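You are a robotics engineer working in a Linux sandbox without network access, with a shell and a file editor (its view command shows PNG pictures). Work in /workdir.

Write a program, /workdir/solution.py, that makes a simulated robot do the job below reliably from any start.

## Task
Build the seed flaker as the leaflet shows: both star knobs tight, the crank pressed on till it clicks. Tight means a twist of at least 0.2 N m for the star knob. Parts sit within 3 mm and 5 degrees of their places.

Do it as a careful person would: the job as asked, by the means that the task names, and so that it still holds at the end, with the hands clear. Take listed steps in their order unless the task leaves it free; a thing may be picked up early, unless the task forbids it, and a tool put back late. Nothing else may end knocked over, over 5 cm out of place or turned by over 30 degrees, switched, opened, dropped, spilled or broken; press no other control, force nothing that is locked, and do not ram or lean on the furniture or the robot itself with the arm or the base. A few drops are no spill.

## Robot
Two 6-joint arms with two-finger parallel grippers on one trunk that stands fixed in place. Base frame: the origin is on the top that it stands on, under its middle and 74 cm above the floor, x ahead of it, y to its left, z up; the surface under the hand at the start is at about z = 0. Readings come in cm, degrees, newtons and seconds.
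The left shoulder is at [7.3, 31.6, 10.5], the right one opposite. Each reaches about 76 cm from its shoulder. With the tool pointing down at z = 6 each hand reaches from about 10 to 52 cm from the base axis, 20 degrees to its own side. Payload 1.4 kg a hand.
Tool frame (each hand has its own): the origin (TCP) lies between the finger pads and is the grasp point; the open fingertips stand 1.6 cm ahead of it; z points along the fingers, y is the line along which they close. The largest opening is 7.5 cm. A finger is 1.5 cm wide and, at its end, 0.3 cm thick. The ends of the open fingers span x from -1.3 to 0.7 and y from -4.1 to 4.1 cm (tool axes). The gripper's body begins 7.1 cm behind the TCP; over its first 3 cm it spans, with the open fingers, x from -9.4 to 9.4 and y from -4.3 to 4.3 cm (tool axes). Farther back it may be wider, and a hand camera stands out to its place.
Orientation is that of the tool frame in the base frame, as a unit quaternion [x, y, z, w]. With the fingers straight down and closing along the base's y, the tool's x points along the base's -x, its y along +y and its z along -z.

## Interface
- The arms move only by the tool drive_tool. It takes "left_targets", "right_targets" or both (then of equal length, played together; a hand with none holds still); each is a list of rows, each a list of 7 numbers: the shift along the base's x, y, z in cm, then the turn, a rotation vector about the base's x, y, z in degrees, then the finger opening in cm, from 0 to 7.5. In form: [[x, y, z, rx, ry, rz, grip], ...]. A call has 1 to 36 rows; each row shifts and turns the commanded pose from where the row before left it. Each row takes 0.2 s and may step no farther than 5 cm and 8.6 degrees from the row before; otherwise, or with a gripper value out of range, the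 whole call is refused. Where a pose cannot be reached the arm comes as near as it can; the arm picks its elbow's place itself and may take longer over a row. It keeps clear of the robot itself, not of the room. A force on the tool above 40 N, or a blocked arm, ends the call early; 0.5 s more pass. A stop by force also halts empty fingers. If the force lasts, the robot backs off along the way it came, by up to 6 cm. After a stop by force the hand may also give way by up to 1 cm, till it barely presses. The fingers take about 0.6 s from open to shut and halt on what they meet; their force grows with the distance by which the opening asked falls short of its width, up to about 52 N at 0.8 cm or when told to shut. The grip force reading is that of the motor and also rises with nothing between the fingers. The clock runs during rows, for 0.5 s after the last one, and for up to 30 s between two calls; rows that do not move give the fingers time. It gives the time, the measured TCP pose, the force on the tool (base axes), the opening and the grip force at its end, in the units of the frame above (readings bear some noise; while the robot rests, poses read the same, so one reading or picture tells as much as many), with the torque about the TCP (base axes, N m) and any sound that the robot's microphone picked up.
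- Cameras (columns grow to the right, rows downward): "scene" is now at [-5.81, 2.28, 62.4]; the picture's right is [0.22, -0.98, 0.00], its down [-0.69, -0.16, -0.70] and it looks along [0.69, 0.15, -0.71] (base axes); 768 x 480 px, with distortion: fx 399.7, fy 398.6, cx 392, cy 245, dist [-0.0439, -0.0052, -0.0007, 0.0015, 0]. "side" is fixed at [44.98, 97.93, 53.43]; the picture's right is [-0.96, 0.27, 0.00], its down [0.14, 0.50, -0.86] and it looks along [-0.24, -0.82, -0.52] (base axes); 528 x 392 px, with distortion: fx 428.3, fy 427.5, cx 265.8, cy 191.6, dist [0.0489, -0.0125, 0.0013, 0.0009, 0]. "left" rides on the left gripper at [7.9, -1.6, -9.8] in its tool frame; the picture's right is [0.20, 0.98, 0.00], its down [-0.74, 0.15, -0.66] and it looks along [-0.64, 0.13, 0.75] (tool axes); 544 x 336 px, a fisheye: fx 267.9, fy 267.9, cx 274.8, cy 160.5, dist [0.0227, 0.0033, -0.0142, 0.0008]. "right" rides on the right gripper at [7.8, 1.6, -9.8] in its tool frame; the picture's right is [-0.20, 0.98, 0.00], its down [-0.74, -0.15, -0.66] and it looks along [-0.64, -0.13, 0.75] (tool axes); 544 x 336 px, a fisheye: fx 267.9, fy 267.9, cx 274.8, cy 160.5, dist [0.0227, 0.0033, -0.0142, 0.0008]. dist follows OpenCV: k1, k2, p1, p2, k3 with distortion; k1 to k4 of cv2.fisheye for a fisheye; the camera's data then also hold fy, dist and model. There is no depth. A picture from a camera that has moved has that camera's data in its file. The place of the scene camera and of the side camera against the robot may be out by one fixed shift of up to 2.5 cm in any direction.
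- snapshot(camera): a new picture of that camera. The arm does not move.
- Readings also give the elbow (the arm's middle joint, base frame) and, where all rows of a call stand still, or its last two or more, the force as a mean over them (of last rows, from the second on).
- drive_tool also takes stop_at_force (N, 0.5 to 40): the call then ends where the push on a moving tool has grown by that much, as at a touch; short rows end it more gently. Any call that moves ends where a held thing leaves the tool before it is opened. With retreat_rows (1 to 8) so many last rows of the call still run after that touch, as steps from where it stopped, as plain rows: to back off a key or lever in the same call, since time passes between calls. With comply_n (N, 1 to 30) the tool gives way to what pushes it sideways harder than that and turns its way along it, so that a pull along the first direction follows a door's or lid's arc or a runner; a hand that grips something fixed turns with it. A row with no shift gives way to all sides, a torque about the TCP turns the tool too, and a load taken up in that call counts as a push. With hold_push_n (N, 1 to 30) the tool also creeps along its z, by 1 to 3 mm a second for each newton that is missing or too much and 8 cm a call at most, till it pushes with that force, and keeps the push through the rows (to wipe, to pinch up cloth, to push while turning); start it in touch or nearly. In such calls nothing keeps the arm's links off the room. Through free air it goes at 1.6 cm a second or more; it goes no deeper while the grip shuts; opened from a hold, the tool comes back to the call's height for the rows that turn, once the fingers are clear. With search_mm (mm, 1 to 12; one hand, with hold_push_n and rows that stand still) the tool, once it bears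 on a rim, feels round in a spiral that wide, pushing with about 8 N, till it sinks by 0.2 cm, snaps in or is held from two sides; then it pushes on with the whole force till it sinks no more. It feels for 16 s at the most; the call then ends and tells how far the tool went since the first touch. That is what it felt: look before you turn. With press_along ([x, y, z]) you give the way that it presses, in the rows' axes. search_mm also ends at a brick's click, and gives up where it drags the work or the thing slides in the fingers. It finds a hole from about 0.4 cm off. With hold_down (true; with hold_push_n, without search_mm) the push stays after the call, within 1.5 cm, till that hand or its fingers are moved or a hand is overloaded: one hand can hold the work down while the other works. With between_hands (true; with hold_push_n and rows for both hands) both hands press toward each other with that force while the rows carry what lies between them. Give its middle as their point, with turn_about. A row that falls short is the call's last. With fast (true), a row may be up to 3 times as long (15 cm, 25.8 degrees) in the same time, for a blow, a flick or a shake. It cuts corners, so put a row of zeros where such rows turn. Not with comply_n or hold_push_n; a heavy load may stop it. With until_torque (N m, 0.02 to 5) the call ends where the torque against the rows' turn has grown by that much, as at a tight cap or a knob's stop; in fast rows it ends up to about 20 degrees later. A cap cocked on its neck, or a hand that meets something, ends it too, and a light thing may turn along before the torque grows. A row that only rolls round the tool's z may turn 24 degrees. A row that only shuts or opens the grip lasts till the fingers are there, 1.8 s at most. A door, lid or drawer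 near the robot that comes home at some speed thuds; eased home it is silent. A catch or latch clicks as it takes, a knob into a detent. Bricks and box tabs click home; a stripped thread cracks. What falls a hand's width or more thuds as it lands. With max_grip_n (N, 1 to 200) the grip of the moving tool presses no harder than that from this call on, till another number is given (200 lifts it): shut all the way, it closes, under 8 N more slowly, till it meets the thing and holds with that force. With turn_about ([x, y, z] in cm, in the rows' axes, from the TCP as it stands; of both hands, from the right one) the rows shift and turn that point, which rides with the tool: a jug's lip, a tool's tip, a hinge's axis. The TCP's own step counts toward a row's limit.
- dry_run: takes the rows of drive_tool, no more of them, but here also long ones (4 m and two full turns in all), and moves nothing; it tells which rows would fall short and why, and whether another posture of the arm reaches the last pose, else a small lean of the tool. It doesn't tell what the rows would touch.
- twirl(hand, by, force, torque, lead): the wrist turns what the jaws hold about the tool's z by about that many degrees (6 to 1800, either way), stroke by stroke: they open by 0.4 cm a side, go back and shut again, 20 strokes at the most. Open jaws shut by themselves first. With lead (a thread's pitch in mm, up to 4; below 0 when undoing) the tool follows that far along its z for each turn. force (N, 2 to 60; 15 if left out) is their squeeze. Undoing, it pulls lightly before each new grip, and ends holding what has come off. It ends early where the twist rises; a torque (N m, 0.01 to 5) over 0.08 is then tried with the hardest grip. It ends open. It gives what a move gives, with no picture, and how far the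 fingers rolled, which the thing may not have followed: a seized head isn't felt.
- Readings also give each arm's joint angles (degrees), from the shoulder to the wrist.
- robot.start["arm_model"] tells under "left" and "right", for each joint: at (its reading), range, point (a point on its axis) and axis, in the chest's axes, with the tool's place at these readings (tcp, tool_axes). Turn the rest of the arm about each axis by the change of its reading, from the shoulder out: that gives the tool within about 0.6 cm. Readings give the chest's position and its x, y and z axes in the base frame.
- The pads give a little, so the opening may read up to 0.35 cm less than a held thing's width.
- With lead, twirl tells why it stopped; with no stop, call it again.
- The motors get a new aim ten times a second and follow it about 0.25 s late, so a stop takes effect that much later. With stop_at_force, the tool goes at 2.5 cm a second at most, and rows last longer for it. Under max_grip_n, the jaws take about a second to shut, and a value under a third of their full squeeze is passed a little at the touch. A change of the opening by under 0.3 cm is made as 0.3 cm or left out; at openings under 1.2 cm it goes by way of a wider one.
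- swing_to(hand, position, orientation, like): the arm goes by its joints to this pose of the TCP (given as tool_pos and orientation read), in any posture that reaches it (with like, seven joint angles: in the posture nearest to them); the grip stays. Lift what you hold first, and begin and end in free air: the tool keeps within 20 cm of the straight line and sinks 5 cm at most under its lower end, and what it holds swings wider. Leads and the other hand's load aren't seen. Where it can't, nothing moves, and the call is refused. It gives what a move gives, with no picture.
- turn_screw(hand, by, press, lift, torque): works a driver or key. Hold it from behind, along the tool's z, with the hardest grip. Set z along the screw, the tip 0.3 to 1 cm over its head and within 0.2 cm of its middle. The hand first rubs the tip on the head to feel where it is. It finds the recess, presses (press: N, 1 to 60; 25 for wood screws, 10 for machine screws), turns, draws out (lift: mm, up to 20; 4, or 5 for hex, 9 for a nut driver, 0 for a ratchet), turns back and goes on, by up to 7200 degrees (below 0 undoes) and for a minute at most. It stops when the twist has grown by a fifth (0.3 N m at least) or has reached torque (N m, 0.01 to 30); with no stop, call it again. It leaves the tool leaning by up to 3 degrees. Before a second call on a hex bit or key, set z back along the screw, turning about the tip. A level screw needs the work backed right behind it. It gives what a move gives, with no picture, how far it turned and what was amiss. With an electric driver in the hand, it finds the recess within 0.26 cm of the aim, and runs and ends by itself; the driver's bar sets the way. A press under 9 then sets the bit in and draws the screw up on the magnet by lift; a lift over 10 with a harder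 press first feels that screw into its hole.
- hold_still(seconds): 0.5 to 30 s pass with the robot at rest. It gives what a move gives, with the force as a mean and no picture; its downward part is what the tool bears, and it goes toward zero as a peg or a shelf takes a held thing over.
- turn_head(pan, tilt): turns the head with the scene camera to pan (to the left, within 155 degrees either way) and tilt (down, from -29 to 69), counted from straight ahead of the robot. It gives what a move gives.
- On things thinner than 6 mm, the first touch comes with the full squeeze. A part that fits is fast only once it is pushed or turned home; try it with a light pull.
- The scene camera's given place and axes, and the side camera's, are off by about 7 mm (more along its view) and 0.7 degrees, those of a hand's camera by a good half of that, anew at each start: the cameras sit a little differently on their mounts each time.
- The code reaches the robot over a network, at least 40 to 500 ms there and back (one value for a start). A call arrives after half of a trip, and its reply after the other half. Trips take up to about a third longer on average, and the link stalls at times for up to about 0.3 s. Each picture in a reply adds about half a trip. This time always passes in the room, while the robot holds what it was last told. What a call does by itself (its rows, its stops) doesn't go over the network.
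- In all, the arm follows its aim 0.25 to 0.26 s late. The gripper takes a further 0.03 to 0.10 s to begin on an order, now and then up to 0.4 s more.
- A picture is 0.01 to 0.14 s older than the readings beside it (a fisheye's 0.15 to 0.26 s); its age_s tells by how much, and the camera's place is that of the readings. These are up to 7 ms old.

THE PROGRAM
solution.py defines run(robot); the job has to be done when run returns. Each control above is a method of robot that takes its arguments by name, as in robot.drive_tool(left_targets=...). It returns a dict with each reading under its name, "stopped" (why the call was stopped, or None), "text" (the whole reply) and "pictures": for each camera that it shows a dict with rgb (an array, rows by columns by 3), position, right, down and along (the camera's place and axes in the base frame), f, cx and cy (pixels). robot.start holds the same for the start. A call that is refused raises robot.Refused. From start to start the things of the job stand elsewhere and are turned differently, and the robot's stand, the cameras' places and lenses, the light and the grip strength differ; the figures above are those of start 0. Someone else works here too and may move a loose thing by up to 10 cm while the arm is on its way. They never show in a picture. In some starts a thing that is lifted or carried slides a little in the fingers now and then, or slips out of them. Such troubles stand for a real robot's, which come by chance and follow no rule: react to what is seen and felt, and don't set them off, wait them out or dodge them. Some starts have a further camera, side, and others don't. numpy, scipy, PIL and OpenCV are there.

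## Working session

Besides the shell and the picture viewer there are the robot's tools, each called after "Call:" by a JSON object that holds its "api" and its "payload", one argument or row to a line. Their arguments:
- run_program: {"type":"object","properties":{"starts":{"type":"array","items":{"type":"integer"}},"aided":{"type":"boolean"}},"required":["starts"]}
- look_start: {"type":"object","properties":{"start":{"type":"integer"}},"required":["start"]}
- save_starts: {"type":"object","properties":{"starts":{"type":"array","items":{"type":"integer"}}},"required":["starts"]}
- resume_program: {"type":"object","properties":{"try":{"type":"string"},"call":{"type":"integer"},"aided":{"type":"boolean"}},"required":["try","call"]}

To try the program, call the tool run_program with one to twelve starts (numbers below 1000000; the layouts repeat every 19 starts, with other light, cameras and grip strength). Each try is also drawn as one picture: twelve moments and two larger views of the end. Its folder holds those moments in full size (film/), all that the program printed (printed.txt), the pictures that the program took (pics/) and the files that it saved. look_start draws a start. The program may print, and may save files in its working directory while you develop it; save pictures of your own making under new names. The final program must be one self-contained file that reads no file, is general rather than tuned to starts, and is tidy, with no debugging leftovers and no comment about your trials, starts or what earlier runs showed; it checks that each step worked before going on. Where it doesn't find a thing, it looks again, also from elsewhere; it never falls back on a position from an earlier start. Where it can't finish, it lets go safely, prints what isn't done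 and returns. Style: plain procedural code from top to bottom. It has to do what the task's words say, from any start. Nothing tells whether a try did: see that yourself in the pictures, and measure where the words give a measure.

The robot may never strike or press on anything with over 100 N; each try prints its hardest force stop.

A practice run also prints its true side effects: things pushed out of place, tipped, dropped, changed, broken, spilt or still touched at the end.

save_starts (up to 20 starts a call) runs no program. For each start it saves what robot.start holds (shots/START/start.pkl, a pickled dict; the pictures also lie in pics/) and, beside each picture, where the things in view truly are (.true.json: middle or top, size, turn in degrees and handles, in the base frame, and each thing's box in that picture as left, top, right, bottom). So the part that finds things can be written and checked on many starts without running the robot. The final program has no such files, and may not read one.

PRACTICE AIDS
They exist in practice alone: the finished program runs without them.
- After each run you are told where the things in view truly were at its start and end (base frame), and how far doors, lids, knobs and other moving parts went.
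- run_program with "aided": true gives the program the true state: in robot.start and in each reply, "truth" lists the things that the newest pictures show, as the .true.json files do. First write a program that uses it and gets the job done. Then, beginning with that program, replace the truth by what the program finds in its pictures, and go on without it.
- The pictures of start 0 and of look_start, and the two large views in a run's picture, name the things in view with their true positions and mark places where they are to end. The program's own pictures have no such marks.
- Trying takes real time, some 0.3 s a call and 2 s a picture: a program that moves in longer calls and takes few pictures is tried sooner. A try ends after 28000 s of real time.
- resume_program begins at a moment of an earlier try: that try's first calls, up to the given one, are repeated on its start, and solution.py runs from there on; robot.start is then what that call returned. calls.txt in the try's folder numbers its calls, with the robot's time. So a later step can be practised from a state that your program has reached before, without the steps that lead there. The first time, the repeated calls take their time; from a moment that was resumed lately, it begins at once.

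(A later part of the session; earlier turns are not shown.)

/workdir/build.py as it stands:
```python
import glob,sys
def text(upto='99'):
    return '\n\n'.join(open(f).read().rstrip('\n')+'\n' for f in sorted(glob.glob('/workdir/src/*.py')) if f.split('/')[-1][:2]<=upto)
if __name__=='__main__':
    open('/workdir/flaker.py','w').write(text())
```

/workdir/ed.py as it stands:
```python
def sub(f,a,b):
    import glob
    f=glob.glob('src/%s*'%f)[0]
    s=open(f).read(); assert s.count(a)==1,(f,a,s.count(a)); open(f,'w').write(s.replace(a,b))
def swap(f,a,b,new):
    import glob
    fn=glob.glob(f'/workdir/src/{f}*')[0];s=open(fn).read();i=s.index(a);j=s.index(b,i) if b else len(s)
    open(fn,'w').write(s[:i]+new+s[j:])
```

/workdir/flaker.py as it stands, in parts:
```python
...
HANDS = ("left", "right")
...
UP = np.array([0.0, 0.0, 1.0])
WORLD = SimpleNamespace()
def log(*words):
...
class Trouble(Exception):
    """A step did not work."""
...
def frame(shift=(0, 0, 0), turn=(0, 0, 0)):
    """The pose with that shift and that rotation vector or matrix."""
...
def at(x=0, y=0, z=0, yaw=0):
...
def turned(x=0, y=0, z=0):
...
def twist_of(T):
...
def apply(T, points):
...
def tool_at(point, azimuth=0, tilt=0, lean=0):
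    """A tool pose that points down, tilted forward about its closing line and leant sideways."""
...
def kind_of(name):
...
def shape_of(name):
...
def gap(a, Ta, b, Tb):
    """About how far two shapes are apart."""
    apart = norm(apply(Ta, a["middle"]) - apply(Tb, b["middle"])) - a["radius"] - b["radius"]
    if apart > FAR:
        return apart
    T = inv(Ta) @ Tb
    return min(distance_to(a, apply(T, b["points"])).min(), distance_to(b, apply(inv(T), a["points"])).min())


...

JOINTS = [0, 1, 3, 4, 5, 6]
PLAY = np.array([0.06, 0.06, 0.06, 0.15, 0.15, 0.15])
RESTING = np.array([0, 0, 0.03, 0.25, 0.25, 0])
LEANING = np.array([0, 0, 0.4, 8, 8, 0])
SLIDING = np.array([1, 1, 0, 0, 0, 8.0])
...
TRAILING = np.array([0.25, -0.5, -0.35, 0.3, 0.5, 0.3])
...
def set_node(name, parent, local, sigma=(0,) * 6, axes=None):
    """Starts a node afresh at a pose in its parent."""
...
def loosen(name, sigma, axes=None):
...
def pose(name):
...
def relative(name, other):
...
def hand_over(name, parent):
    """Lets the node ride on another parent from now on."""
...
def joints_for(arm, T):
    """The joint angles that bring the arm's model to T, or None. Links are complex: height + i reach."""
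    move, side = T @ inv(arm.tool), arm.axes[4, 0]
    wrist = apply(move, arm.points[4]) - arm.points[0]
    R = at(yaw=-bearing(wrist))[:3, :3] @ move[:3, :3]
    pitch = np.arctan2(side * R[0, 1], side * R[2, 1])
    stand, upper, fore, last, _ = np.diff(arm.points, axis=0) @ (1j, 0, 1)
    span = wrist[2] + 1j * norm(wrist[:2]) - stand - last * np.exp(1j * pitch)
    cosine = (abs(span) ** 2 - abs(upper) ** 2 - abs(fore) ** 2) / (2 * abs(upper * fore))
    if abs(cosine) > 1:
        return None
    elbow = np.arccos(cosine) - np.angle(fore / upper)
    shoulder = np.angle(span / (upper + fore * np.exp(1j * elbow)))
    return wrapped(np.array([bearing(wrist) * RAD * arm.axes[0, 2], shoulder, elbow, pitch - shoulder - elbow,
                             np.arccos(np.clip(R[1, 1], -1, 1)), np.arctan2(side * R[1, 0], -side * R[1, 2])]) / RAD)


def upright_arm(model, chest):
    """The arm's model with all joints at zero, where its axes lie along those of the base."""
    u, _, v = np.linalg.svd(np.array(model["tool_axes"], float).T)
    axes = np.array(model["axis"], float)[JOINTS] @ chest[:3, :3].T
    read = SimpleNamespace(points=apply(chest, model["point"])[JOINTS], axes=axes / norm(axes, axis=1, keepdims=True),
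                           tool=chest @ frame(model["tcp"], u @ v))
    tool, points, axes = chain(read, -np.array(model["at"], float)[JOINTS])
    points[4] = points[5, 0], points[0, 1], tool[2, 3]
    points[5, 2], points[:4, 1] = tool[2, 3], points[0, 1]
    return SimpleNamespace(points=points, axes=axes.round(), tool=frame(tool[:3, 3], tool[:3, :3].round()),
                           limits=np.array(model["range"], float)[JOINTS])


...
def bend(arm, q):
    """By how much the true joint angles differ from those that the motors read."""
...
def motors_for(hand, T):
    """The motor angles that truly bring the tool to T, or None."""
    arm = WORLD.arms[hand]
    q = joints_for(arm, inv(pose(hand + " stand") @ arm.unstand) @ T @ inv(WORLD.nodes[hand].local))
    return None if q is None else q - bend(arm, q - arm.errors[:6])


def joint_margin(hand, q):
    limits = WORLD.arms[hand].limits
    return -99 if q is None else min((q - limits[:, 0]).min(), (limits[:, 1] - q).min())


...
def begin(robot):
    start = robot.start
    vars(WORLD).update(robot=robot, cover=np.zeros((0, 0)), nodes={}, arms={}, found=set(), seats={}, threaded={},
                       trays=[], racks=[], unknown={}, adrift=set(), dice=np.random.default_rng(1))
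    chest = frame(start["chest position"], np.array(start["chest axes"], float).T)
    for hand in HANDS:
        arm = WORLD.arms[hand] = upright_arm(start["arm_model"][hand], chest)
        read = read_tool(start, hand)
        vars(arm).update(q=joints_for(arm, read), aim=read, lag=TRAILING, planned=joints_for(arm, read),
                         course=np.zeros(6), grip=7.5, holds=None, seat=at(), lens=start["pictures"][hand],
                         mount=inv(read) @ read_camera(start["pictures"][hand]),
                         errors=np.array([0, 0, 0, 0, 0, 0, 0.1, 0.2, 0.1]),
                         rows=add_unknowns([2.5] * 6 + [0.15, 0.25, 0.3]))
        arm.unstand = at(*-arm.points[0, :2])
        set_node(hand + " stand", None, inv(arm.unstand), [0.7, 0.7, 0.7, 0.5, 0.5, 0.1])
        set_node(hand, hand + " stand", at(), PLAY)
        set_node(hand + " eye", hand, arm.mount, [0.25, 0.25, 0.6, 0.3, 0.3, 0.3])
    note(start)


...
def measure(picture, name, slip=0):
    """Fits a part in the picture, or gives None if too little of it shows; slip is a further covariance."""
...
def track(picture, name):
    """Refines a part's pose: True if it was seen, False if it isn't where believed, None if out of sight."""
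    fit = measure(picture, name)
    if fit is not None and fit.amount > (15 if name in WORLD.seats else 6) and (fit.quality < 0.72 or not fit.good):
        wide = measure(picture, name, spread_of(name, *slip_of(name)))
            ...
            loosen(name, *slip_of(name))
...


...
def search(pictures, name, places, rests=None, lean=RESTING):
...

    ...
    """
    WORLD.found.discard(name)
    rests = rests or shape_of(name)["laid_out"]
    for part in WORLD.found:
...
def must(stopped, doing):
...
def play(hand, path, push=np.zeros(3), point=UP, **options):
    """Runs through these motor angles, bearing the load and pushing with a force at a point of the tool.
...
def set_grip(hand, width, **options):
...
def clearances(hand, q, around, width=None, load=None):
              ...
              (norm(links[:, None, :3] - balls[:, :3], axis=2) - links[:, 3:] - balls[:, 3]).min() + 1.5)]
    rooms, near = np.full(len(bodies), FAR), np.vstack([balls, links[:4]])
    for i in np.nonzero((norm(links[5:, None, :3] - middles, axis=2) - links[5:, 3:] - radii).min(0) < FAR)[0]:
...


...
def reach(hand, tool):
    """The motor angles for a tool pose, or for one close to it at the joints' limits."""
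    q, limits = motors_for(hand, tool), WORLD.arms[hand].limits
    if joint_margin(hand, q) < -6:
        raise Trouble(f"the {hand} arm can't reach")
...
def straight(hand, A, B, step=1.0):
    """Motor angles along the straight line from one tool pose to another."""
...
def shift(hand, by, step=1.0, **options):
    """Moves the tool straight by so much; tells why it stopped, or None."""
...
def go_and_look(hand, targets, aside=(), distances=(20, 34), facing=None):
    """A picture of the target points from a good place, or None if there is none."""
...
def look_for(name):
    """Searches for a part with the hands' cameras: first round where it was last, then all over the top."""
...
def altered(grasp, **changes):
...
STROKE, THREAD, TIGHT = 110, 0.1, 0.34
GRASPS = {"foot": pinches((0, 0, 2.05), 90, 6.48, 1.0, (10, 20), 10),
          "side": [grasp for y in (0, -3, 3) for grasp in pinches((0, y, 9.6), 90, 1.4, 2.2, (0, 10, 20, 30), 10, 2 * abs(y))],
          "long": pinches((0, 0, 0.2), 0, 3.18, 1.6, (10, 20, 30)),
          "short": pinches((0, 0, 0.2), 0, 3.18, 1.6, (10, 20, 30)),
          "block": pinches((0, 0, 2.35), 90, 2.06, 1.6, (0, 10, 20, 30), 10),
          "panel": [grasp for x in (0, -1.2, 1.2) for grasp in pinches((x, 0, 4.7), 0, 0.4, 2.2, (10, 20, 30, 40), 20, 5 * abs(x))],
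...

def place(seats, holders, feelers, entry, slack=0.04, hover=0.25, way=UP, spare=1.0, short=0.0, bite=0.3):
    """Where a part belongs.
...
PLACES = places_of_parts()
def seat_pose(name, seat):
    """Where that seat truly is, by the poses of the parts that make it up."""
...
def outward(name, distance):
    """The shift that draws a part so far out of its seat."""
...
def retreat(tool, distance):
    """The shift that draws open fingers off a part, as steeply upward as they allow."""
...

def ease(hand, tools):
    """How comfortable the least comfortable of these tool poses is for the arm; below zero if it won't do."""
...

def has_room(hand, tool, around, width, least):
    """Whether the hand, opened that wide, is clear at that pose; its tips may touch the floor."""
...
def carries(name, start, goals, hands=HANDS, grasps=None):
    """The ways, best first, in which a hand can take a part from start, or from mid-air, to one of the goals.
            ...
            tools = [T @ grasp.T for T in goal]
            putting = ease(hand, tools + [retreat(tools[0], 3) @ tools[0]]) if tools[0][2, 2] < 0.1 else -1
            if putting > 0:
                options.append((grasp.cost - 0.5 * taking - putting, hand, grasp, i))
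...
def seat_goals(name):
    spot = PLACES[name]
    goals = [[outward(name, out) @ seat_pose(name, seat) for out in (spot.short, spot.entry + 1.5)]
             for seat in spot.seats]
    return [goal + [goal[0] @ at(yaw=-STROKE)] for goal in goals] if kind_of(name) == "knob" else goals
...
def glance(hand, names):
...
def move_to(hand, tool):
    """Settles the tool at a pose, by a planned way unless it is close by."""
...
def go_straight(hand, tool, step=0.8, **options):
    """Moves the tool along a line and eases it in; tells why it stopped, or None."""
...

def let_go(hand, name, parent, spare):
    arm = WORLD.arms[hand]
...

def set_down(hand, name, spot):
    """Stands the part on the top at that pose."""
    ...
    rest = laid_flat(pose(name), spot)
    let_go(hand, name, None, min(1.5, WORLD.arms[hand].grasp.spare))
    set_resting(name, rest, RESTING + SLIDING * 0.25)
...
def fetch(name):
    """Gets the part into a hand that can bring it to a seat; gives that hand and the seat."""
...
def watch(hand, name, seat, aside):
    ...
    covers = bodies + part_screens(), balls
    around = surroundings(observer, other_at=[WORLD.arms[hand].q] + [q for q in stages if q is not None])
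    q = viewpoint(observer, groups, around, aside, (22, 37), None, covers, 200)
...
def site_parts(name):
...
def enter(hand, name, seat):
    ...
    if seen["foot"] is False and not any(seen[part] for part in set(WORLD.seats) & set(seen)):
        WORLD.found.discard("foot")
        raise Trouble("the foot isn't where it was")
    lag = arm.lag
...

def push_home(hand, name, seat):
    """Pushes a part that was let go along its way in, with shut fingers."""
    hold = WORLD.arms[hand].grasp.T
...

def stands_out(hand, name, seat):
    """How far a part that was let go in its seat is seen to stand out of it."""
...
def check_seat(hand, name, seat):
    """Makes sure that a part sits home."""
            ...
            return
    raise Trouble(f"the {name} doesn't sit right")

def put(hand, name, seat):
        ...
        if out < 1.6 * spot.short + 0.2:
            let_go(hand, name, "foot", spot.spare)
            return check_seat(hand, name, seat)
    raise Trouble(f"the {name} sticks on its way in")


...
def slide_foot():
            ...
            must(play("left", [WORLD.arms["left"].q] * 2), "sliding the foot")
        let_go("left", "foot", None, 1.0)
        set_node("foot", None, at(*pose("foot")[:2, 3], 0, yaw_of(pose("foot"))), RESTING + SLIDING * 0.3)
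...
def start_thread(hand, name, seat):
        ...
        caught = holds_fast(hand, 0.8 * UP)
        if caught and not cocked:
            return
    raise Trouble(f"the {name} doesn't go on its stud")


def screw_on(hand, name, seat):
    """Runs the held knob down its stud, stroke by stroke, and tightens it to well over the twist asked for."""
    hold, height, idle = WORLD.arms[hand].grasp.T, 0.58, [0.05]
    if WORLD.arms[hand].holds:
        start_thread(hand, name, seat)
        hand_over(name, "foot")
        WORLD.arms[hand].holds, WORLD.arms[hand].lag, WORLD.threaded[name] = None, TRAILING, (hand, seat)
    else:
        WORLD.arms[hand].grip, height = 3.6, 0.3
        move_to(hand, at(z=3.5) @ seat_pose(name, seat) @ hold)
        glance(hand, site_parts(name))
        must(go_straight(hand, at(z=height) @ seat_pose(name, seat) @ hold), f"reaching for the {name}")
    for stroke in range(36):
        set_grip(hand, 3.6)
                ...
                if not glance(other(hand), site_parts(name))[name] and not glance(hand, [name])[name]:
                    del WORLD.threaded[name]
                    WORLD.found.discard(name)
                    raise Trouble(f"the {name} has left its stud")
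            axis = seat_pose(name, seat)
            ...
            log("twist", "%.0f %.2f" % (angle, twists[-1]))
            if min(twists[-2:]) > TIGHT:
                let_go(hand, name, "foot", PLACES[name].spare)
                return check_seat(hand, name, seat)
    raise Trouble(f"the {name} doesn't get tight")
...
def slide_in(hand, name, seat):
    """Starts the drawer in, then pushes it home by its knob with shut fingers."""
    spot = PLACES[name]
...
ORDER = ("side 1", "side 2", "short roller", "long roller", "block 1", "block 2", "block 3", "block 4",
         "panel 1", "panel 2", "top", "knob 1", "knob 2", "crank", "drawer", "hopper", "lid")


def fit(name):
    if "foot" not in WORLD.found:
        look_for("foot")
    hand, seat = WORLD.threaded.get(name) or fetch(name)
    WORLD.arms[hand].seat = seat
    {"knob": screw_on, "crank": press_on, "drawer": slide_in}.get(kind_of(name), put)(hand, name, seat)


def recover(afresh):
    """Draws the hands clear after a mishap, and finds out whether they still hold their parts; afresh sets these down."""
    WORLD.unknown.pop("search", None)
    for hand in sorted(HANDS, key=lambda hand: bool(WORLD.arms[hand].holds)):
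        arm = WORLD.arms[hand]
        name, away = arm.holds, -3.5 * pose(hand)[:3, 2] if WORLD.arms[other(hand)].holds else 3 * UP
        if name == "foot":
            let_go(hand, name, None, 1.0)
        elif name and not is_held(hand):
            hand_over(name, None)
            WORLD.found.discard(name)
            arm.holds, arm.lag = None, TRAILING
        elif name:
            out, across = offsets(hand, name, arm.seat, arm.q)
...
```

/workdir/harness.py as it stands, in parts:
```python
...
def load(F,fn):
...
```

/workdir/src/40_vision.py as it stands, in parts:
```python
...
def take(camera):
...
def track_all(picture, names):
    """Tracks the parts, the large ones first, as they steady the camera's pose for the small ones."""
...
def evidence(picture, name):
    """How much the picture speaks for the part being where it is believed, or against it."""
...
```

```bash
cd /workdir && W=200 ./lg 039_start22 233 306 | grep -v ' [lr][0-9]*} .*) $' | grep -v arrived | cut -c1-190
```

```text
234 pic left |block 4 q0.80 c0.96 s5 a49 
234 over block 4 [-0.19 0.14 0.15 0.09 -0.05 0.7 ]
236 at block 4 [-0.04 0.06 -0.08 0.14 0. 0.14] 2.01
237 l5} t=631 ([25.81, 48.99, 6.78], [0.3, 0.2, -1.6], 0.0) stopped in row 5 (left hand): the held thing left the tool; the commanded pose is now the measured one {'stopped in row 5 (left ha
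237 TROUBLE an arm was stopped while lifting the block 4: stopped in row 5 (left hand): the held thing left the tool; the commanded pose is now the measured one
237 CHECK t237
242 pic left |top q0.93 c0.94 s4 a26 |panel 1 q0.69 c0.82 s1 a11 |panel 1 wide q0.72 c0.80 s0 a10 |panel 2 q0.67 c0.82 s2 a8 |panel 2 wide q0.79 c0.82 s1 a7 
244 pic left |foot q0.81 c0.77 s3 a21 |top q0.92 c0.89 s0 a32 |side 1 q0.73 c0.86 s0 a15 |side 2 q0.80 c0.94 s2 a20 |long roller q0.83 c0.45 s0 a9 |short roller q0.94 c0.77 s0 a4 |panel 1 q0
244 look for block 4 [25.32 47.98 0. ] 4 1.1701444418978633 [ 25.22 50.03 1.43 -69.09 69.37 69.14]
246 pic left |top q0.96 c0.83 s3 a50 |foot q0.75 c0.94 s2 a7 |panel 1 q0.75 c0.92 s0 a5 
248 pic left |top q0.93 c0.91 s1 a37 |panel 1 q0.81 c0.69 s0 a9 |panel 2 q0.85 c0.63 s0 a9 |block 4 q0.73 c0.82 s1 a25 |block 4 q0.70 c0.98 s15 a29 |block 4 wide q0.78 c0.98 s3 a44 |block 4 
248 look for block 4 [24.98 51.28 0. ] 4 3.0579659959884733 [ 25.33 50.06 1.47 -73.71 66.21 73.77] |block 4 q0.72 c0.98 s0 a35 |block 4 wide q0.71 c0.98 s0 a35 |block 4 q0.69 c0.66 s1 a20 |b
248 look for block 4 [24.98 51.28 0. ] 4 4.276210509887793 [ 25.37 50.08 1.48 -75. 64.86 74.02] |block 4 q0.84 c0.98 s0 a32 |block 4 q0.72 c0.69 s6 a21 |block 4 q0.69 c0.98 s6 a33 |block 4 w
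248 look for block 4 [24.98 51.28 0. ] 33 4.102292707790025 [ 25.4 50.08 1.41 -61.93 -72.92 -64.87] |block 4 q0.76 c0.98 s0 a27 |block 4 q0.71 c0.69 s0 a19 |block 4 wide q0.80 c0.78 s1 a21 |
248 look for block 4 [24.98 51.28 0. ] 4 3.0375035920144344 [ 25.38 50.07 1.45 -75.03 65.28 75.03]
250 pic left |block 4 q0.79 c0.54 s8 a44 
250 over block 4 [ 0.15 -0.04 0.06 0.71 0.2 0.44]
252 at block 4 [-0.04 0.04 0.02 -0.33 0.31 -0.28] 1.53
256 pic left |block 4 q0.82 c0.75 s18 a33 
258 set down block 4 [-0.18 0.1 0.25 -0.21 -0.77 0.13]
264 pic right |block 4 q0.68 c0.98 s1 a30 |block 4 wide q0.74 c0.98 s2 a35 
264 over block 4 [ 0.4 0.23 0.11 0.18 -0.07 -0.77]
266 pic right |block 4 q0.68 c0.98 s1 a30 |block 4 wide q0.71 c0.98 s2 a34 
266 over block 4 [ 0.03 0.08 -0.11 0.22 -0.47 -0.3 ]
268 at block 4 [ 0.06 -0.03 -0.06 0.04 0.36 0.06] 0.88
272 pic right |block 4 q0.72 c0.90 s0 a40 |block 4 wide q0.70 c0.90 s0 a37 
272 in hand block 4 [ 0.02 0.06 0.04 1.11 -5.02 -0.5 ] 20
277 pic left |block 4 q0.74 c0.69 s4 a39 
278 pic right |block 4 q0.69 c0.90 s0 a39 |block 4 wide q0.73 c0.90 s1 a41 
278 over block 4 [-0.07 -0.02 0.17 1.05 0.16 0.12]
280 at block 4 [-0.03 0.07 -0.19 -0.17 0.01 -0.55] 2.04
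284 pic left |block 4 q0.84 c0.78 s0 a43 
284 in hand block 4 [-0.18 -0.01 0.05 2.89 2.25 0.83] 21
287 pic left |foot q0.79 c0.71 s1 a15 |side 2 q0.81 c0.98 s2 a40 |side 1 q0.79 c0.76 s1 a53 |block 4 q0.77 c0.98 s2 a43 
289 pic right |foot q0.94 c0.60 s2 a3 |side 2 q0.80 c0.98 s1 a34 |side 1 q0.74 c0.60 s0 a14 |block 4 q0.68 c0.66 s1 a11 |block 4 wide q0.76 c0.94 s0 a11 
292 pic left |foot q0.86 c0.74 s1 a16 |side 2 q0.78 c0.97 s0 a39 |side 1 q0.85 c0.83 s0 a52 |block 4 q0.72 c0.98 s3 a42 
293 pic right |foot q0.78 c0.81 s1 a22 |side 2 q0.73 c0.71 s0 a23 |side 1 q0.70 c0.91 s0 a19 |side 1 wide q0.70 c0.92 s0 a19 |block 4 q0.62 c0.90 s1 a14 |block 4 wide q0.77 c0.96 s1 a14 
293 line block 4 0.41 [ 0.28 -0.72 0. ] [0.8 0.24 0.6 ] [1. 1. 1. 1. 1. 1.]
294 line block 4 -0.01 [-0.72 -0.08 0. ] [0.74 0.41 0.41] [ True False False False True True]
295 line block 4 0.22 [-0.03 -0.38 0. ] [0.4 0.32 0.2 ] [ True True True True True True]
296 entered block 4 0.86 [0.85 0.89 0. ] [ 1.09 2.18 0.62 30.13 15.13 17.18]
298 pic left |foot q0.84 c0.86 s1 a16 |side 2 q0.79 c0.96 s10 a54 |side 1 q0.87 c0.86 s1 a55 |block 4 q0.77 c0.93 s3 a32 
299 pic right |foot q0.80 c0.78 s0 a22 |side 2 q0.63 c0.81 s0 a22 |side 2 wide q0.70 c0.81 s1 a19 |side 1 q0.76 c0.76 s0 a19 |block 4 q0.61 c0.93 s0 a9 |block 4 wide q0.68 c0.96 s1 a9 
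299 home block 4 0.97 [ 0.13 -0.15 0. ]
301 pic left |foot q0.85 c0.86 s0 a16 |side 2 q0.66 c0.96 s9 a59 |side 2 wide q0.77 c0.96 s3 a56 |side 1 q0.84 c0.79 s11 a55 |block 4 q0.80 c0.94 s1 a32 
302 pic right |foot q0.80 c0.80 s0 a21 |side 2 q0.69 c0.81 s0 a19 |side 2 wide q0.71 c0.79 s0 a19 |side 1 q0.73 c0.74 s0 a19 |block 4 q0.59 c0.91 s0 a9 |block 4 wide q0.72 c0.68 s0 a9 
302 home block 4 0.72 [-0.14 -3.06 0. ]
302 TROUBLE the block 4 sticks on its way in
302 CHECK t302
303 pic left |block 4 q0.79 c0.91 s2 a33 
303 in hand block 4 [-0.24 0. 0.14 0.92 -3.9 1.36] 26
```

```bash
cd /workdir && W=170 ./lg 039_start24 259 300 | grep -v ' [lr][0-9]*} .*) $' | grep -v "arrived\| pic " | cut -c1-170;  W=120 ./lg 039_start24 479 703 | grep  "stroke\|twist\|pull\|entered" | cut -c1-70 | sed 's/stopped in row/S/;s/^[0-9]* //' | tr '\n' ';' | cut -c1-3500; python3 - <<'E'
import pickle,flaker as F
from flaker import *
np.set_printoptions(precision=2,suppress=True,linewidth=170)
vars(WORLD).update(pickle.load(open('runs/039_start24/ck_panel_1.pkl','rb'))[1])
for n in('panel 1','panel 2','top'): print(n,n in WORLD.found,twist_of(pose(n)))
vars(WORLD).update(pickle.load(open('runs/039_start24/ck_survey.pkl','rb'))[1])
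for n in('panel 1','panel 2','top'): print(n,n in WORLD.found,twist_of(pose(n)))
E
```

```text
259 seated panel 1 [Y, None] [-0.03 0. -0.05 -0.07 -0.04 -0.22] [-0.03 0.06 -0.02 -0.07 -0.04 -0.2 ]
259 CHECK panel 1
259 TIME wall 759 robot 579 cpu 98
259 TROUBLE no hand can bring the panel 2 to its place
259 CHECK t259
267 look for panel 2 [49. 44.26 0. ] 2 False False
269 look for panel 2 [49. 44.26 0. ] 2 1.09908388578316 [46.39 57.17 0.39 0.07 -0.11 92.52]
273 look for panel 2 [46.13 56.91 0. ] 2 1.5077447059516764 [46.39 57.16 0.4 0.06 -0.1 92.58] |panel 2 q0.76 c0.63 s0 a13 |panel 2 q0.71 c0.60 s2 a17 |panel 2 wide q0.75 
273 look for panel 2 [46.13 56.91 0. ] 2 1.992466256441233 [46.35 57.19 0.41 0.86 -0.15 92.6 ] |panel 2 q0.78 c0.60 s0 a16 |panel 2 q0.60 c0.54 s5 a15 |panel 2 wide q0.62
273 look for panel 2 [46.13 56.91 0. ] 33 1.1345676131160451 [46.4 57.17 0.4 0.66 -0.01 92.7 ] |panel 2 q0.74 c0.63 s0 a13 |panel 2 q0.69 c0.60 s0 a17 |panel 2 wide q0.76
273 look for panel 2 [46.13 56.91 0. ] 2 1.5382414438774992 [46.41 57.17 0.4 0.1 -0.09 92.59]
275 over panel 2 [ 0.16 -0.18 0.28 0.55 -0.04 -0.48]
277 over panel 2 [-0.13 0. -0.18 0.34 -0.15 -0.36]
279 at panel 2 [-0.04 0.02 0.1 -0.26 0.18 0.16] 0.32
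289 line panel 2 0.32 [-3.29 -1.04 0. ] [3.34 0.28 3.45] [1. 1. 1. 1. 1. 1.]
290 line panel 2 0.28 [-0.32 -0.25 0. ] [0.43 0.83 0.7 ] [ True True True True True True]
291 line panel 2 0.14 [0.62 0.61 0. ] [0.63 0.65 0.33] [ True True True True True True]
292 line panel 2 0.28 [0.17 0.03 0. ] [0.28 0.5 0.75] [ True True True True True True]
293 entered panel 2 0.15 [5.19 1.1 0. ] [ 1.74 0.59 0.95 5.9 10.99 4.01]
300 line panel 2 0.16 [-1.73 0.14 0. ] [1.74 3.47 3.93] [1. 1. 1. 1. 1. 1.]
entered knob 2 0.17 [ 0.03 -0.45 0. ] [0.46 0.4 0.42 4.61 4.58 7.0;pull 0.049009765889118644;stroke 0 0.43 [0.09, -0.12, 0.05] None;stroke 1 0.43 [0.07, -0.2, 0.07] None;stroke 2 0.40 [0.03, -0.16, 0.04] None;stroke 3 0.37 [-0.01, -0.31, 0.07] None;stroke 4 0.34 [-0.05, -0.31, 0.05] None;stroke 5 0.29 [0.04, -0.12, 0.05] None;stroke 6 0.26 [-0.03, -0.32, 0.07] None;stroke 7 0.23 [-0.05, -0.42, 0.01] None;stroke 8 0.20 [0.04, -0.35, 0.08] None;stroke 9 0.17 [-0.02, -0.41, 0.04] None;stroke 10 0.15 [0.09, -0.04, 0.09] None;stroke 11 0.12 [-0.03, -0.29, 0.05] None;stroke 12 0.09 [0.05, -0.23, 0.04] None;stroke 13 0.06 [-0.06, -0.42, 0.05] None;stroke 14 0.03 [-0.05, -0.27, 0.08] None;stroke 15 0.02 [0.08, -0.14, 0.14] None;stroke 16 0.00 [0.05, -0.11, -0.13] S 13 (left hand):;twist -69 0.08;twist -73 0.06;twist -77 0.05;twist -81 0.08;twist -85 0.06;twist -89 0.06;twist -93 0.07;twist -97 0.07;twist -101 0.06;twist -105 0.09;twist -109 0.04;twist -113 0.12;stroke 17 0.00 [0.04, -0.1, 0.08] None;stroke 18 0.00 [0.14, -0.05, 0.13] None;stroke 19 0.00 [0.23, 0.11, -0.1] S 5 (left hand): th;twist -19 0.17;twist -21 0.26;twist -22 0.22;twist -24 0.30;twist -25 0.25;twist -27 0.28;twist -28 0.29;twist -30 0.29;twist -31 0.28;twist -33 0.28;twist -34 0.32;twist -36 0.34;twist -37 0.13;twist -39 0.07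;twist -43 0.09;twist -47 0.17;twist -48 0.15;twist -50 0.13;twist -51 0.15;twist -53 0.16;twist -54 0.17;twist -56 0.14;twist -57 0.19;twist -59 0.21;twist -60 0.17;twist -62 0.18;twist -63 0.19;twist -65 0.19;twist -66 0.19;twist -68 0.18;twist -69 0.16;twist -71 0.27;twist -72 0.18;twist -74 0.20;twist -75 0.22;twist -77 0.21;twist -78 0.21;twist -80 0.21;twist -81 0.21;twist -83 0.22;twist -84 0.21;twist -86 0.24;twist -87 0.19;twist -89 0.27;twist -90 0.24;twist -92 0.21;twist -93 0.26;twist -95 0.26;twist -96 0.24;twist -98 0.27;twist -99 0.27;twist -101 0.21;twist -102 0.27;twist -104 0.28;twist -105 0.26;twist -107 0.26;twist -108 0.28;twist -110 0.24;twist -111 0.27;stroke 20 0.00 [0.19, 0.24, -0.15] S 3 (left hand): t;twist -5 0.20;twist -7 0.26;twist -8 0.25;twist -10 0.29;twist -11 0.28;twist -13 0.27;twist -14 0.26;twist -16 0.32;twist -17 0.28;twist -19 0.28;twist -20 0.33;twist -22 0.28;twist -23 0.32;twist -25 0.35;twist -26 0.30;twist -28 0.32;twist -29 0.28;twist -31 0.32;twist -32 0.30;twist -34 0.35;twist -35 0.31;twist -37 0.30;twist -38 0.32;twist -40 0.29;twist -41 0.30;twist -43 0.35;twist -44 0.35;
panel 1 True [ 34.02  19.32   6.47  -0.11   0.12 -80.36]
panel 2 True [49.25 44.51  0.42  0.03 -0.03 92.06]
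top True [29.38 55.84  1.42  0.2   0.15 92.23]
panel 1 True [49.31 44.6   0.42  0.03 -0.03 91.82]
panel 2 True [40.75 56.91  0.67  0.21  1.29 93.01]
top True [29.35 55.92  1.42  0.16  0.06 92.28]
```

```bash
cd /workdir && python3 - <<'E'
from ed import sub,swap
# joints never None
sub('30','"""The joint angles that bring the arm\'s model to T, or None. Links are complex: height + i reach."""','"""The joint angles that bring the arm\'s model to T, or as near as can be. Links are complex: height + i reach."""')
sub('30','''    if abs(cosine) > 1:
        return None
    elbow = np.arccos(cosine) -''','''    elbow = np.arccos(np.clip(cosine, -1, 1)) -''')
sub('30','''    return SimpleNamespace(points=points, axes=axes.round(), tool=frame(tool[:3, 3], tool[:3, :3].round()),
                           limits=np.array(model["range"], float)[JOINTS])''','''    limits = np.array(model["range"], float)[JOINTS]
    limits[2, 0] = LEAST_ELBOW
    return SimpleNamespace(points=points, axes=axes.round(), tool=frame(tool[:3, 3], tool[:3, :3].round()), limits=limits)''')
sub('30','JOINTS = [0, 1, 3, 4, 5, 6]\n','JOINTS = [0, 1, 3, 4, 5, 6]\nLEAST_ELBOW = 28\n')
sub('30','truly bring the tool to T, or None."""','truly bring the tool to T."""')
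sub('30','return None if q is None else q - bend(','return q - bend(')
sub('30','return -99 if q is None else min(','return min(')
sub('30','threaded={}','begun={}')
sub('50','if joint_margin(hand, q) < -6:','if joint_margin(hand, q) < -LEAST_ELBOW * 0.7:')
sub('50','np.vstack([balls, links[:4]])','np.vstack([balls, links[:4] + (0, 0, 0, 1.6)])')
sub('80','[q for q in stages if q is not None]','stages')
# wide fit of a held part only by its own hand's camera
sub('40','''    fit = measure(picture, name)
    if fit is not None and fit.amount > (15 if name in WORLD.seats else 6) and (fit.quality < 0.72 or not fit.good):''','''    fit, holder = measure(picture, name), WORLD.nodes[name].parent
    telling = picture.camera == holder or holder not in HANDS
    if telling and fit is not None and fit.amount > (15 if name in WORLD.seats else 6) and (fit.quality < 0.72 or not fit.good):''')
# comfort
swap('70','def ease(hand, tools):','def has_room','''def ease(hand, tools, elbow=0):
    """How comfortable the least comfortable of these tool poses is; below zero if it won't do or bends the elbow too little."""
    worst = 9
    for tool in tools:
        q = motors_for(hand, tool)
        if joint_margin(hand, q) < 3 or q[2] < elbow:
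            return -1
        out = norm(tool[:2, 3] - WORLD.arms[hand].points[0, :2])
        worst = min(worst, min(joint_margin(hand, q), 15) / 5 + min(q[2], 60) / 20 - out / 15 + 5)
    return worst


''')
sub('70','''            putting = ease(hand, tools + [retreat(tools[0], 3) @ tools[0]]) if tools[0][2, 2] < 0.1 else -1
            if putting > 0:''','''            putting = ease(hand, tools + [retreat(tools[0], 3) @ tools[0]], 50 * (goal[0] is not start))
            if putting > 0 and tools[0][2, 2] < 0.1:''')
sub('70','''for out in (spot.short, spot.entry + 1.5)]
             for seat''','''for out in (spot.short, spot.entry + (1.5 if spot.way[2] else 3))]
             for seat''')
sub('70','''def place(seats,''','''def pushes(name):
    """Poses of shut fingers that push a part along its way in: on the drawer's knob, else on the part's top."""
    top, grasps = shape_of(name)["points"][:, 2].max(), GRASPS[kind_of(name)]
    poses = [at(z=top - apply(grasp.T, 1.55 * UP)[2]) @ grasp.T for grasp in grasps]
    if name == "drawer":
        poses = [at(0, -2.5, 1.3) @ turned(x=back) @ tool_at((0, 0, 0), azimuth, tilt) @ at(z=-1.55)
                 for back, azimuth, tilt in product((20, 30), (0, 180), (-25, -12, 0, 15))]
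    return [altered(grasps[0], T=T, width=0, spare=0, cost=WORLD.dice.uniform(0, 0.5)) for T in poses]


def place(seats,''')
swap('80','def let_go(','def set_down','''def give_up(hand, parent):
    """Notes that the hand's part now rests on the top or, with the foot as parent, in its place."""
    arm = WORLD.arms[hand]
    hand_over(arm.holds, parent)
    if parent:
        WORLD.begun[arm.holds] = hand, arm.seat
    arm.holds, arm.lag = None, TRAILING


def let_go(hand, parent, spare):
    arm, name = WORLD.arms[hand], WORLD.arms[hand].holds
    set_grip(hand, arm.width + spare + 0.15)
    give_up(hand, parent)
    loosen(name, (0.08, 0.08, 0.1, 1, 1, 1))
    path = straight(hand, pose(hand), retreat(pose(hand), 3.2) @ pose(hand), 0.7)
    must(play(hand, path), f"leaving the {name}")


def lose(name, how):
    WORLD.found.discard(name)
    WORLD.begun.pop(name, None)
    raise Trouble(f"the {name} {how}")


''')
sub('80','let_go(hand, name, None, min','let_go(hand, None, min')
sub('80','''            WORLD.found.discard(name)
            raise Trouble(f"the {name} isn't where it was")''','''            lose(name, "isn't where it was")''')
sub('80','''    WORLD.found.discard(name)
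    raise Trouble(f"no hand can bring the {name} to its place")''','''    lose(name, "lies where no hand can take it")''')
sub('80','''        WORLD.found.discard("foot")
        raise Trouble("the foot isn't where it was")''','''        lose("foot", "isn't where it was")''')
swap('80','def push_home(','def stands_out','''def push_home(name, seat):
    """Pushes a part that was let go along its way in, with the shut fingers of the hand that does it best."""
    goal = outward(name, -0.8) @ seat_pose(name, seat)
    for hand, push, _ in carries(name, None, [[seat_pose(name, seat), outward(name, 2.5) @ pose(name)]], grasps=pushes(name)):
        set_grip(hand, 0)
        move_to(hand, outward(name, 1.5) @ pose(name) @ push.T)
        glance(hand, site_parts(name))
        move_to(hand, outward(name, 1.2) @ pose(name) @ push.T)
        must(go_straight(hand, goal @ push.T, 0.35), f"pushing in the {name}")
        log("pushed", hand, twist_of(inv(seat_pose(name, seat) @ push.T) @ pose(hand)))
        return must(shift(hand, outward(name, 3)[:3, 3] + UP), f"leaving the {name}")


''')
sub('80','''        WORLD.found.discard(name)
        raise Trouble(f"the {name} has left its place")''','''        lose(name, "has left its place")''')
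sub('80','''            push_home(hand, name, seat)
        if stands''','''            push_home(name, seat)
        if stands''')
sub('80','''    raise Trouble(f"the {name} doesn't sit right")''','''    del WORLD.begun[name]
    raise Trouble(f"the {name} doesn't sit right")''')
sub('80','''            let_go(hand, name, "foot", spot.spare)
            return check_seat(hand, name, seat)
''','''            return let_go(hand, "foot", spot.spare)
''')
sub('85','let_go("left", "foot", None, 1.0)','let_go("left", None, 1.0)')
sub('86','''        if caught and not cocked:
            return
''','''        if caught and not cocked:
            return give_up(hand, "foot")
''')
swap('86','def screw_on(','    for stroke in range(36)','''def screw_on(hand, name, seat):
    """Runs the knob down its stud, stroke by stroke, and tightens it to well over the twist asked for.

    Where the fingers slip before that, the aim is lowered bit by bit, but never to less than was asked.
    """
    arm, hold = WORLD.arms[hand], WORLD.arms[hand].grasp.T
    height, idle, aim = 0.58, [0.05], TIGHT
    if arm.grip:
        arm.grip, height = 3.6, 0.3
        move_to(hand, at(z=3.5) @ seat_pose(name, seat) @ hold)
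        glance(hand, site_parts(name))
        must(go_straight(hand, at(z=height) @ seat_pose(name, seat) @ hold), f"reaching for the {name}")
''')
sub('86','''                    del WORLD.threaded[name]
                    WORLD.found.discard(name)
                    raise Trouble(f"the {name} has left its stud")''','''                    lose(name, "has left its stud")''')
sub('86','''            if min(twists[-2:]) > TIGHT:
                let_go(hand, name, "foot", PLACES[name].spare)
''','''            aim = max(aim - 0.001 * (twists[-1] > 0.18), 0.23)
            if min(twists[-2:]) > aim:
                arm.holds = name
                let_go(hand, "foot", PLACES[name].spare)
''')
sub('87','''    let_go(hand, name, "foot", PLACES[name].spare)
    WORLD''','''    let_go(hand, "foot", PLACES[name].spare)


def note_swing(hand, name, seat):
    """The crank's weight turns the roller: looks where it has come to rest."""
    WORLD''')
sub('87','"""Starts the drawer in, then pushes it home by its knob with shut fingers."""','"""Slides the held drawer in as far as the hand has room."""')
sub('87','''    let_go(hand, name, "foot", spot.spare)
    log(glance(hand, site_parts(name)))
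    push_home(hand, name, seat)
''','''    let_go(hand, "foot", spot.spare)


def shut(hand, name, seat):
    log(glance(hand, site_parts(name)))
    push_home(name, seat)
''')
swap('90','def fit(name):','def recover','''def fit(name):
    """Fetches a part, starts it in and finishes; after a mishap it goes on where it was."""
    start, finish = STEPS.get(kind_of(name), (put, check_seat))
    if "foot" not in WORLD.found:
        look_for("foot")
    if name not in WORLD.begun:
        hand, seat = fetch(name)
        WORLD.arms[hand].seat = seat
        start(hand, name, seat)
    hand, seat = WORLD.begun[name]
    finish(hand, name, seat)


''')
sub('90','''"hopper", "lid")
''','''"hopper", "lid")
STEPS = {"knob": (start_thread, screw_on), "crank": (press_on, note_swing), "drawer": (slide_in, shut)}
''')
sub('90','let_go(hand, name, None, 1.0)','let_go(hand, None, 1.0)')
sub('90','''            hand_over(name, None)
            WORLD.found.discard(name)
            arm.holds, arm.lag = None, TRAILING
''','''            give_up(hand, None)
            WORLD.found.discard(name)
''')
E
sed -i 's/give_up(/release(/' src/*.py; python3 build.py; grep -n "is None\|is not None" flaker.py | grep " q " ; cat plan_test.py
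```

```text
1273:    for q in [WORLD.arms[other(hand)].q] if other_at is None else other_at:
1500:    if q is None:
2097:    if q is None:
2099:    if q is not None and norm(q - WORLD.arms[observer].q) > 1:
import dbg,flaker as F,numpy as np,time,sys
from flaker import *
def setup(s):
    begin(dbg.Fake(s));T=dbg.truth(s);cnt={}
    WORLD.seats={'foot':at()}
    for t in T:
        n=t['name'];k={'flaker foot':'foot','flaker side':'side','guard panel':'panel','bearing block':'block','flaker top':'top','seed hopper':'hopper','hopper lid':'lid','flake drawer':'drawer','star knob':'knob'}.get(n,n)
        x,y,_=t['centre'];z=t['foot_top_z'][0];yaw=t['yaw']
        if 'roller' in k: P=at(x,y+(1.4 if 'long' in k else 0),2,-90)
        elif k=='drawer': P=at(x,y,.4,yaw)@at(y=-3.7)
        else: P=at(x,y,z,yaw)
        if k in('side','panel','block','knob'): cnt[k]=cnt.get(k,0)+1;k+=' %d'%cnt[k]
        set_node(k,None,P);WORLD.found.add(k)
    set_node('knob 2',None,at(y=-6.5)@pose('knob 1'));set_node('crank',None,at(0,13.5)@pose('drawer')@at(z=1.08)@at(-.4,0));WORLD.found|={'knob 2','crank'}
ORDER=["side 1","side 2","short roller","long roller","block 1","block 2","block 3","block 4","panel 1","panel 2","top","knob 1","knob 2","crank","drawer","hopper","lid"]
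if __name__=='__main__':
  for s in eval(sys.argv[1]):
    setup(s);WORLD.trays=find_trays(developed('scene',WORLD.robot.start['pictures']['scene']));f0=twist_of(pose('foot'))[[0,1,5]].round()
    if len(WORLD.trays)<2: print(s,'trays',len(WORLD.trays));continue
    site=site_pose();sl=next(slides(site),None);set_node('foot',None,site);out=[]
    for n in ORDER:
        if n not in WORLD.found: out.append(n+' missing');WORLD.seats[n]=PLACES[n].seats[0];set_node(n,'foot',WORLD.seats[n]);continue
        G=seat_goals(n);o=next(carries(n,pose(n),G),None);rel=''
        if o is None:
            rel='*';o=next((o for y in range(0,360,45) for o in carries(n,at(15,5,pose(n)[2,3]-.4,y),G)),None)
        i=0
        if o:
            h,g,i=o;qs=[motors_for(h,T@g.T) for T in G[i]]
            out.append('%s%s:%s%.0f'%(n[:2],rel,h[0],min(joint_margin(h,q) for q in qs)))
        else: out.append(n+' NO')
        WORLD.seats[n]=PLACES[n].seats[i];set_node(n,'foot',WORLD.seats[n])
    print(s,f0,twist_of(site)[[0,1,5]].round(),sl and len(sl[1]),'|'.join(out),flush=True)
```

```bash
cd /workdir && python3 - <<'E'
from ed import sub,swap
sub('86','''                arm.holds = name
                let_go(hand, "foot", PLACES[name].spare)
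''','''                set_grip(hand, 3.6)
                must(shift(hand, 3.2 * UP, 0.7), f"leaving the {name}")
''')
swap('80','def stands_out(','def check_seat','''def stands_out(hand, name, seat):
    """How far a part that was let go in its seat is seen to stand out of it."""
    def suppose(out):
        set_node(name, "foot", inv(pose("foot")) @ outward(name, out) @ seat_pose(name, seat), (0.05, 0.05, 0.05, 0.3, 0.3, 0.5))
        return out

    suppose(0)
    loosen("foot", SLIDING * 0.03)
    seen = [glance(camera, site_parts(name))[name] for camera in HANDS]
    places = [pose(camera + " eye")[:3, 3] for camera in HANDS]
    while not any(seen) and len(seen) < 4:
        picture = go_and_look(hand, [apply(pose(name), shape_of(name)["edges"][::3, :3])], places, (16, 28))
        seen.append(picture and track_all(picture, site_parts(name))[name])
        places.append(pose(hand + " eye")[:3, 3])
    log("seated", name, seen, twist_of(inv(seat_pose(name, seat)) @ pose(name)), twist_of(inv(seat) @ relative(name, "foot")))
    if False in seen and not any(seen):
        picture = take(hand)
        merits = {suppose(out): evidence(picture, name)[0] for out in np.arange(0, PLACES[name].entry, 0.2)}
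        if merits[suppose(max(merits, key=merits.get))] <= 0:
            lose(name, "has left its place")
    return (pose(name) - seat_pose(name, seat))[:3, 3] @ outward(name, 1)[:3, 3]


''')
E
python3 build.py; python3 - <<'E'
import re
s=open('/workdir/plan_test.py').read()
s=s.replace("o=next((o for y in range(0,360,45) for o in carries(n,at(15,5,pose(n)[2,3]-.4,y),G)),None)","o=next((o for y in range(0,360,45) for o in carries(n,at(15,5,pose(n)[2,3]-.4,y),G)),None);rel+='' if any(carries(n,pose(n),[[pose(n)]])) or any(carries(n,(P:=pose(n)),[[P]])) else '!'")
s=s.replace("        WORLD.seats[n]=PLACES[n].seats[i];set_node(n,'foot',WORLD.seats[n])","        WORLD.seats[n]=PLACES[n].seats[i];set_node(n,'foot',WORLD.seats[n])\n        if n=='drawer':\n            P=[(h,g) for h,g,_ in carries(n,None,[[pose(n),outward(n,6.9)@pose(n)]],grasps=pushes(n))];out.append('push'+''.join(h[0] for h,g in P))")
open('/workdir/plan_test.py','w').write(s)
E
time python3 plan_test.py 'range(19)'
```

```text
0 [41. 20. 85.] [ 29.  15. -87.] 5 si:l24|si:l22|sh:l24|lo:l30|bl:l10|bl:l16|bl:l9|bl:l8|pa:l5|pa:l12|to:l16|kn*:l7|kn*:l10|cr:l17|dr:r28|pushllr|ho*:l17|li:l23
1 [ 40.  27. -74.] [ 33.  23. -69.] 1 si:l24|si:l22|sh:l15|lo:l37|bl:l10|bl:l16|bl:l9|bl:l8|pa:l5|pa:l12|to:l16|kn:l7|kn*:l10|cr:l17|dr*:r31|pushllrr|ho:l29|li:l16
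2 [40. 17. 80.] [ 30.  16. -85.] 5 si:l24|si:l14|sh:l24|lo:l30|bl:l10|bl:l16|bl:l9|bl*:l15|pa:l5|pa:l12|to:l16|kn*:l7|kn*:l10|cr:l17|dr:r26|pushllrr|ho*:l17|li:l23
3 [  41.   26. -145.] [ 32.  20. -74.] 6 si:l24|si:l22|sh:l24|lo:l30|bl:l10|bl:l16|bl:l9|bl:l15|pa:l10|pa:l12|to:l16|kn:l7|kn*:l10|cr:l17|dr*:r32|pushllrr|ho*:l17|li:l15
4 [40. 23. 81.] [ 33.  21. -72.] 5 si:l24|si:l22|sh:l24|lo:l30|bl:l10|bl:l16|bl:l9|bl:l8|pa:l5|pa:l12|to:l16|kn:l7|kn*:l10|cr:l17|dr*:r38|pushllrr|ho*:l17|li:l16
5 [  41.   15. -165.] [ 30.  16. -84.] 6 si:l24|si:l22|sh:l24|lo:l30|bl:l10|bl:l16|bl:l9|bl:l8|pa:l5|pa:l12|to:l16|kn*:l7|kn*:l10|cr:l17|dr:r26|pushllrr|ho*:l17|li:l23
6 [  33.   28. -175.] [ 33.  22. -71.] 6 si:l16|si:l14|sh:l24|lo:l37|bl:l10|bl:l16|bl:l9|bl*!:l15|pa:l5|pa:l7|to:l16|kn:l7|kn*:l10|cr:l17|dr*:r36|pushllrr|ho:l29|li:l16
7 [  40.   24. -174.] [ 33.  23. -68.] 6 si:l24|si:l22|sh:l15|lo:l37|bl:l10|bl:l16|bl:l9|bl:l15|pa:l10|pa:l16|to:l16|kn:l7|kn*:l10|cr:l17|drawer NO|pushllrr|ho*:l17|li:l16
8 [  35.   23. -108.] [ 33.  24. -66.] 6 si:l16|si:l14|sh:l15|lo:l37|bl:l10|bl:l16|bl:l9|bl*!:l15|pa:l5|pa:l7|to:l16|kn:l7|kn*:l10|cr:l17|drawer NO|pushllr|ho*:l17|li:l15
9 [39. 22. 95.] [ 29.  15. -87.] 5 si:l24|si:l22|sh:l24|lo:l30|bl:l10|bl:l7|bl:l9|bl:l8|pa:l5|pa:l12|to:l16|kn*:l7|kn*!:l10|cr:l17|dr:r28|pushllr|ho*:l17|li:l23
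10 [ 41.  18. 106.] [ 30.  16. -84.] 5 si:l24|si:l14|sh:l24|lo:l30|bl:l10|bl:l7|bl:l9|bl:l8|pa:l5|pa:l12|to:l16|kn*:l7|kn*:l10|cr:l17|dr:r25|pushllrr|ho*:l17|li:l23
11 [ 36.  22. -97.] [ 31.  18. -80.] 6 si:l24|si:l14|sh:l15|lo:l37|bl:l10|bl:l16|bl:l9|bl*:l15|pa:l5|pa:l12|to:l16|kn*:l7|kn*:l10|cr:l17|dr:r46|pushllrr|ho*:l17|li:l23
12 [ 41.  19. -86.] [ 31.  18. -80.] 1 si:l24|si:l14|sh:l15|lo:l37|bl:l10|bl:l16|bl:l9|bl*:l15|pa:l5|pa:l12|to:l16|kn*:l7|kn*:l10|cr:l17|dr*:r43|pushllrr|ho*:l17|li:l23
13 [ 38.  22. 179.] [ 31.  17. -82.] 6 si:l24|si:l22|sh:l15|lo:l30|bl:l10|bl:l16|bl:l9|bl:l8|pa:l5|pa:l12|to:l16|kn*:l7|kn*!:l10|cr:l17|dr:r24|pushllrr|ho*:l17|li:l23
14 [41. 26. 19.] [ 33.  21. -72.] 5 si:l24|si:l22|sh:l24|lo:l30|bl:l10|bl:l16|bl:l9|bl:l15|pa:l10|pa:l16|to:l16|kn:l7|kn*:l10|cr:l17|dr:r38|pushllrr|ho*:l17|li:l15
15 [ 36.  25. 128.] [ 33.  23. -68.] 5 si:l15|si:l14|sh:l15|lo:l37|bl:l10|bl:l16|bl:l9|bl:l15|pa:l5|pa:l12|to:l16|kn:l7|kn*:l10|cr:l17|drawer NO|pushllrr|ho*:l17|li:l15
16 [  39.   22. -102.] [ 30.  15. -86.] 6 si:l24|si:l22|sh:l24|lo:l30|bl:l10|bl:l16|bl:l9|bl:l8|pa:l5|pa:l12|to:l16|kn*:l7|kn*:l10|cr:l17|dr:r27|pushllrr|ho*:l17|li:l23
17 [  39.   31. -102.] [ 34.  29. -56.] 6 si:l32|si:l22|sh:l15|lo:l37|bl:l10|bl:l16|bl:l9|bl:l15|pa:l10|pa:l16|to:l16|kn:l7|kn:l10|cr:l17|drawer NO|pushllr|ho*:l17|li:l15
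18 [ 36.  24. -70.] [ 33.  24. -67.] 1 si:l15|si:l14|sh:l15|lo:l37|bl:l10|bl:l16|bl:l9|bl:l8|pa:l5|pa:l7|to:l16|kn:l7|kn*:l10|cr:l17|drawer NO|pushllr|ho:l32|li:l15
real	0m51.660s
user	0m53.366s
sys	0m2.547s
```

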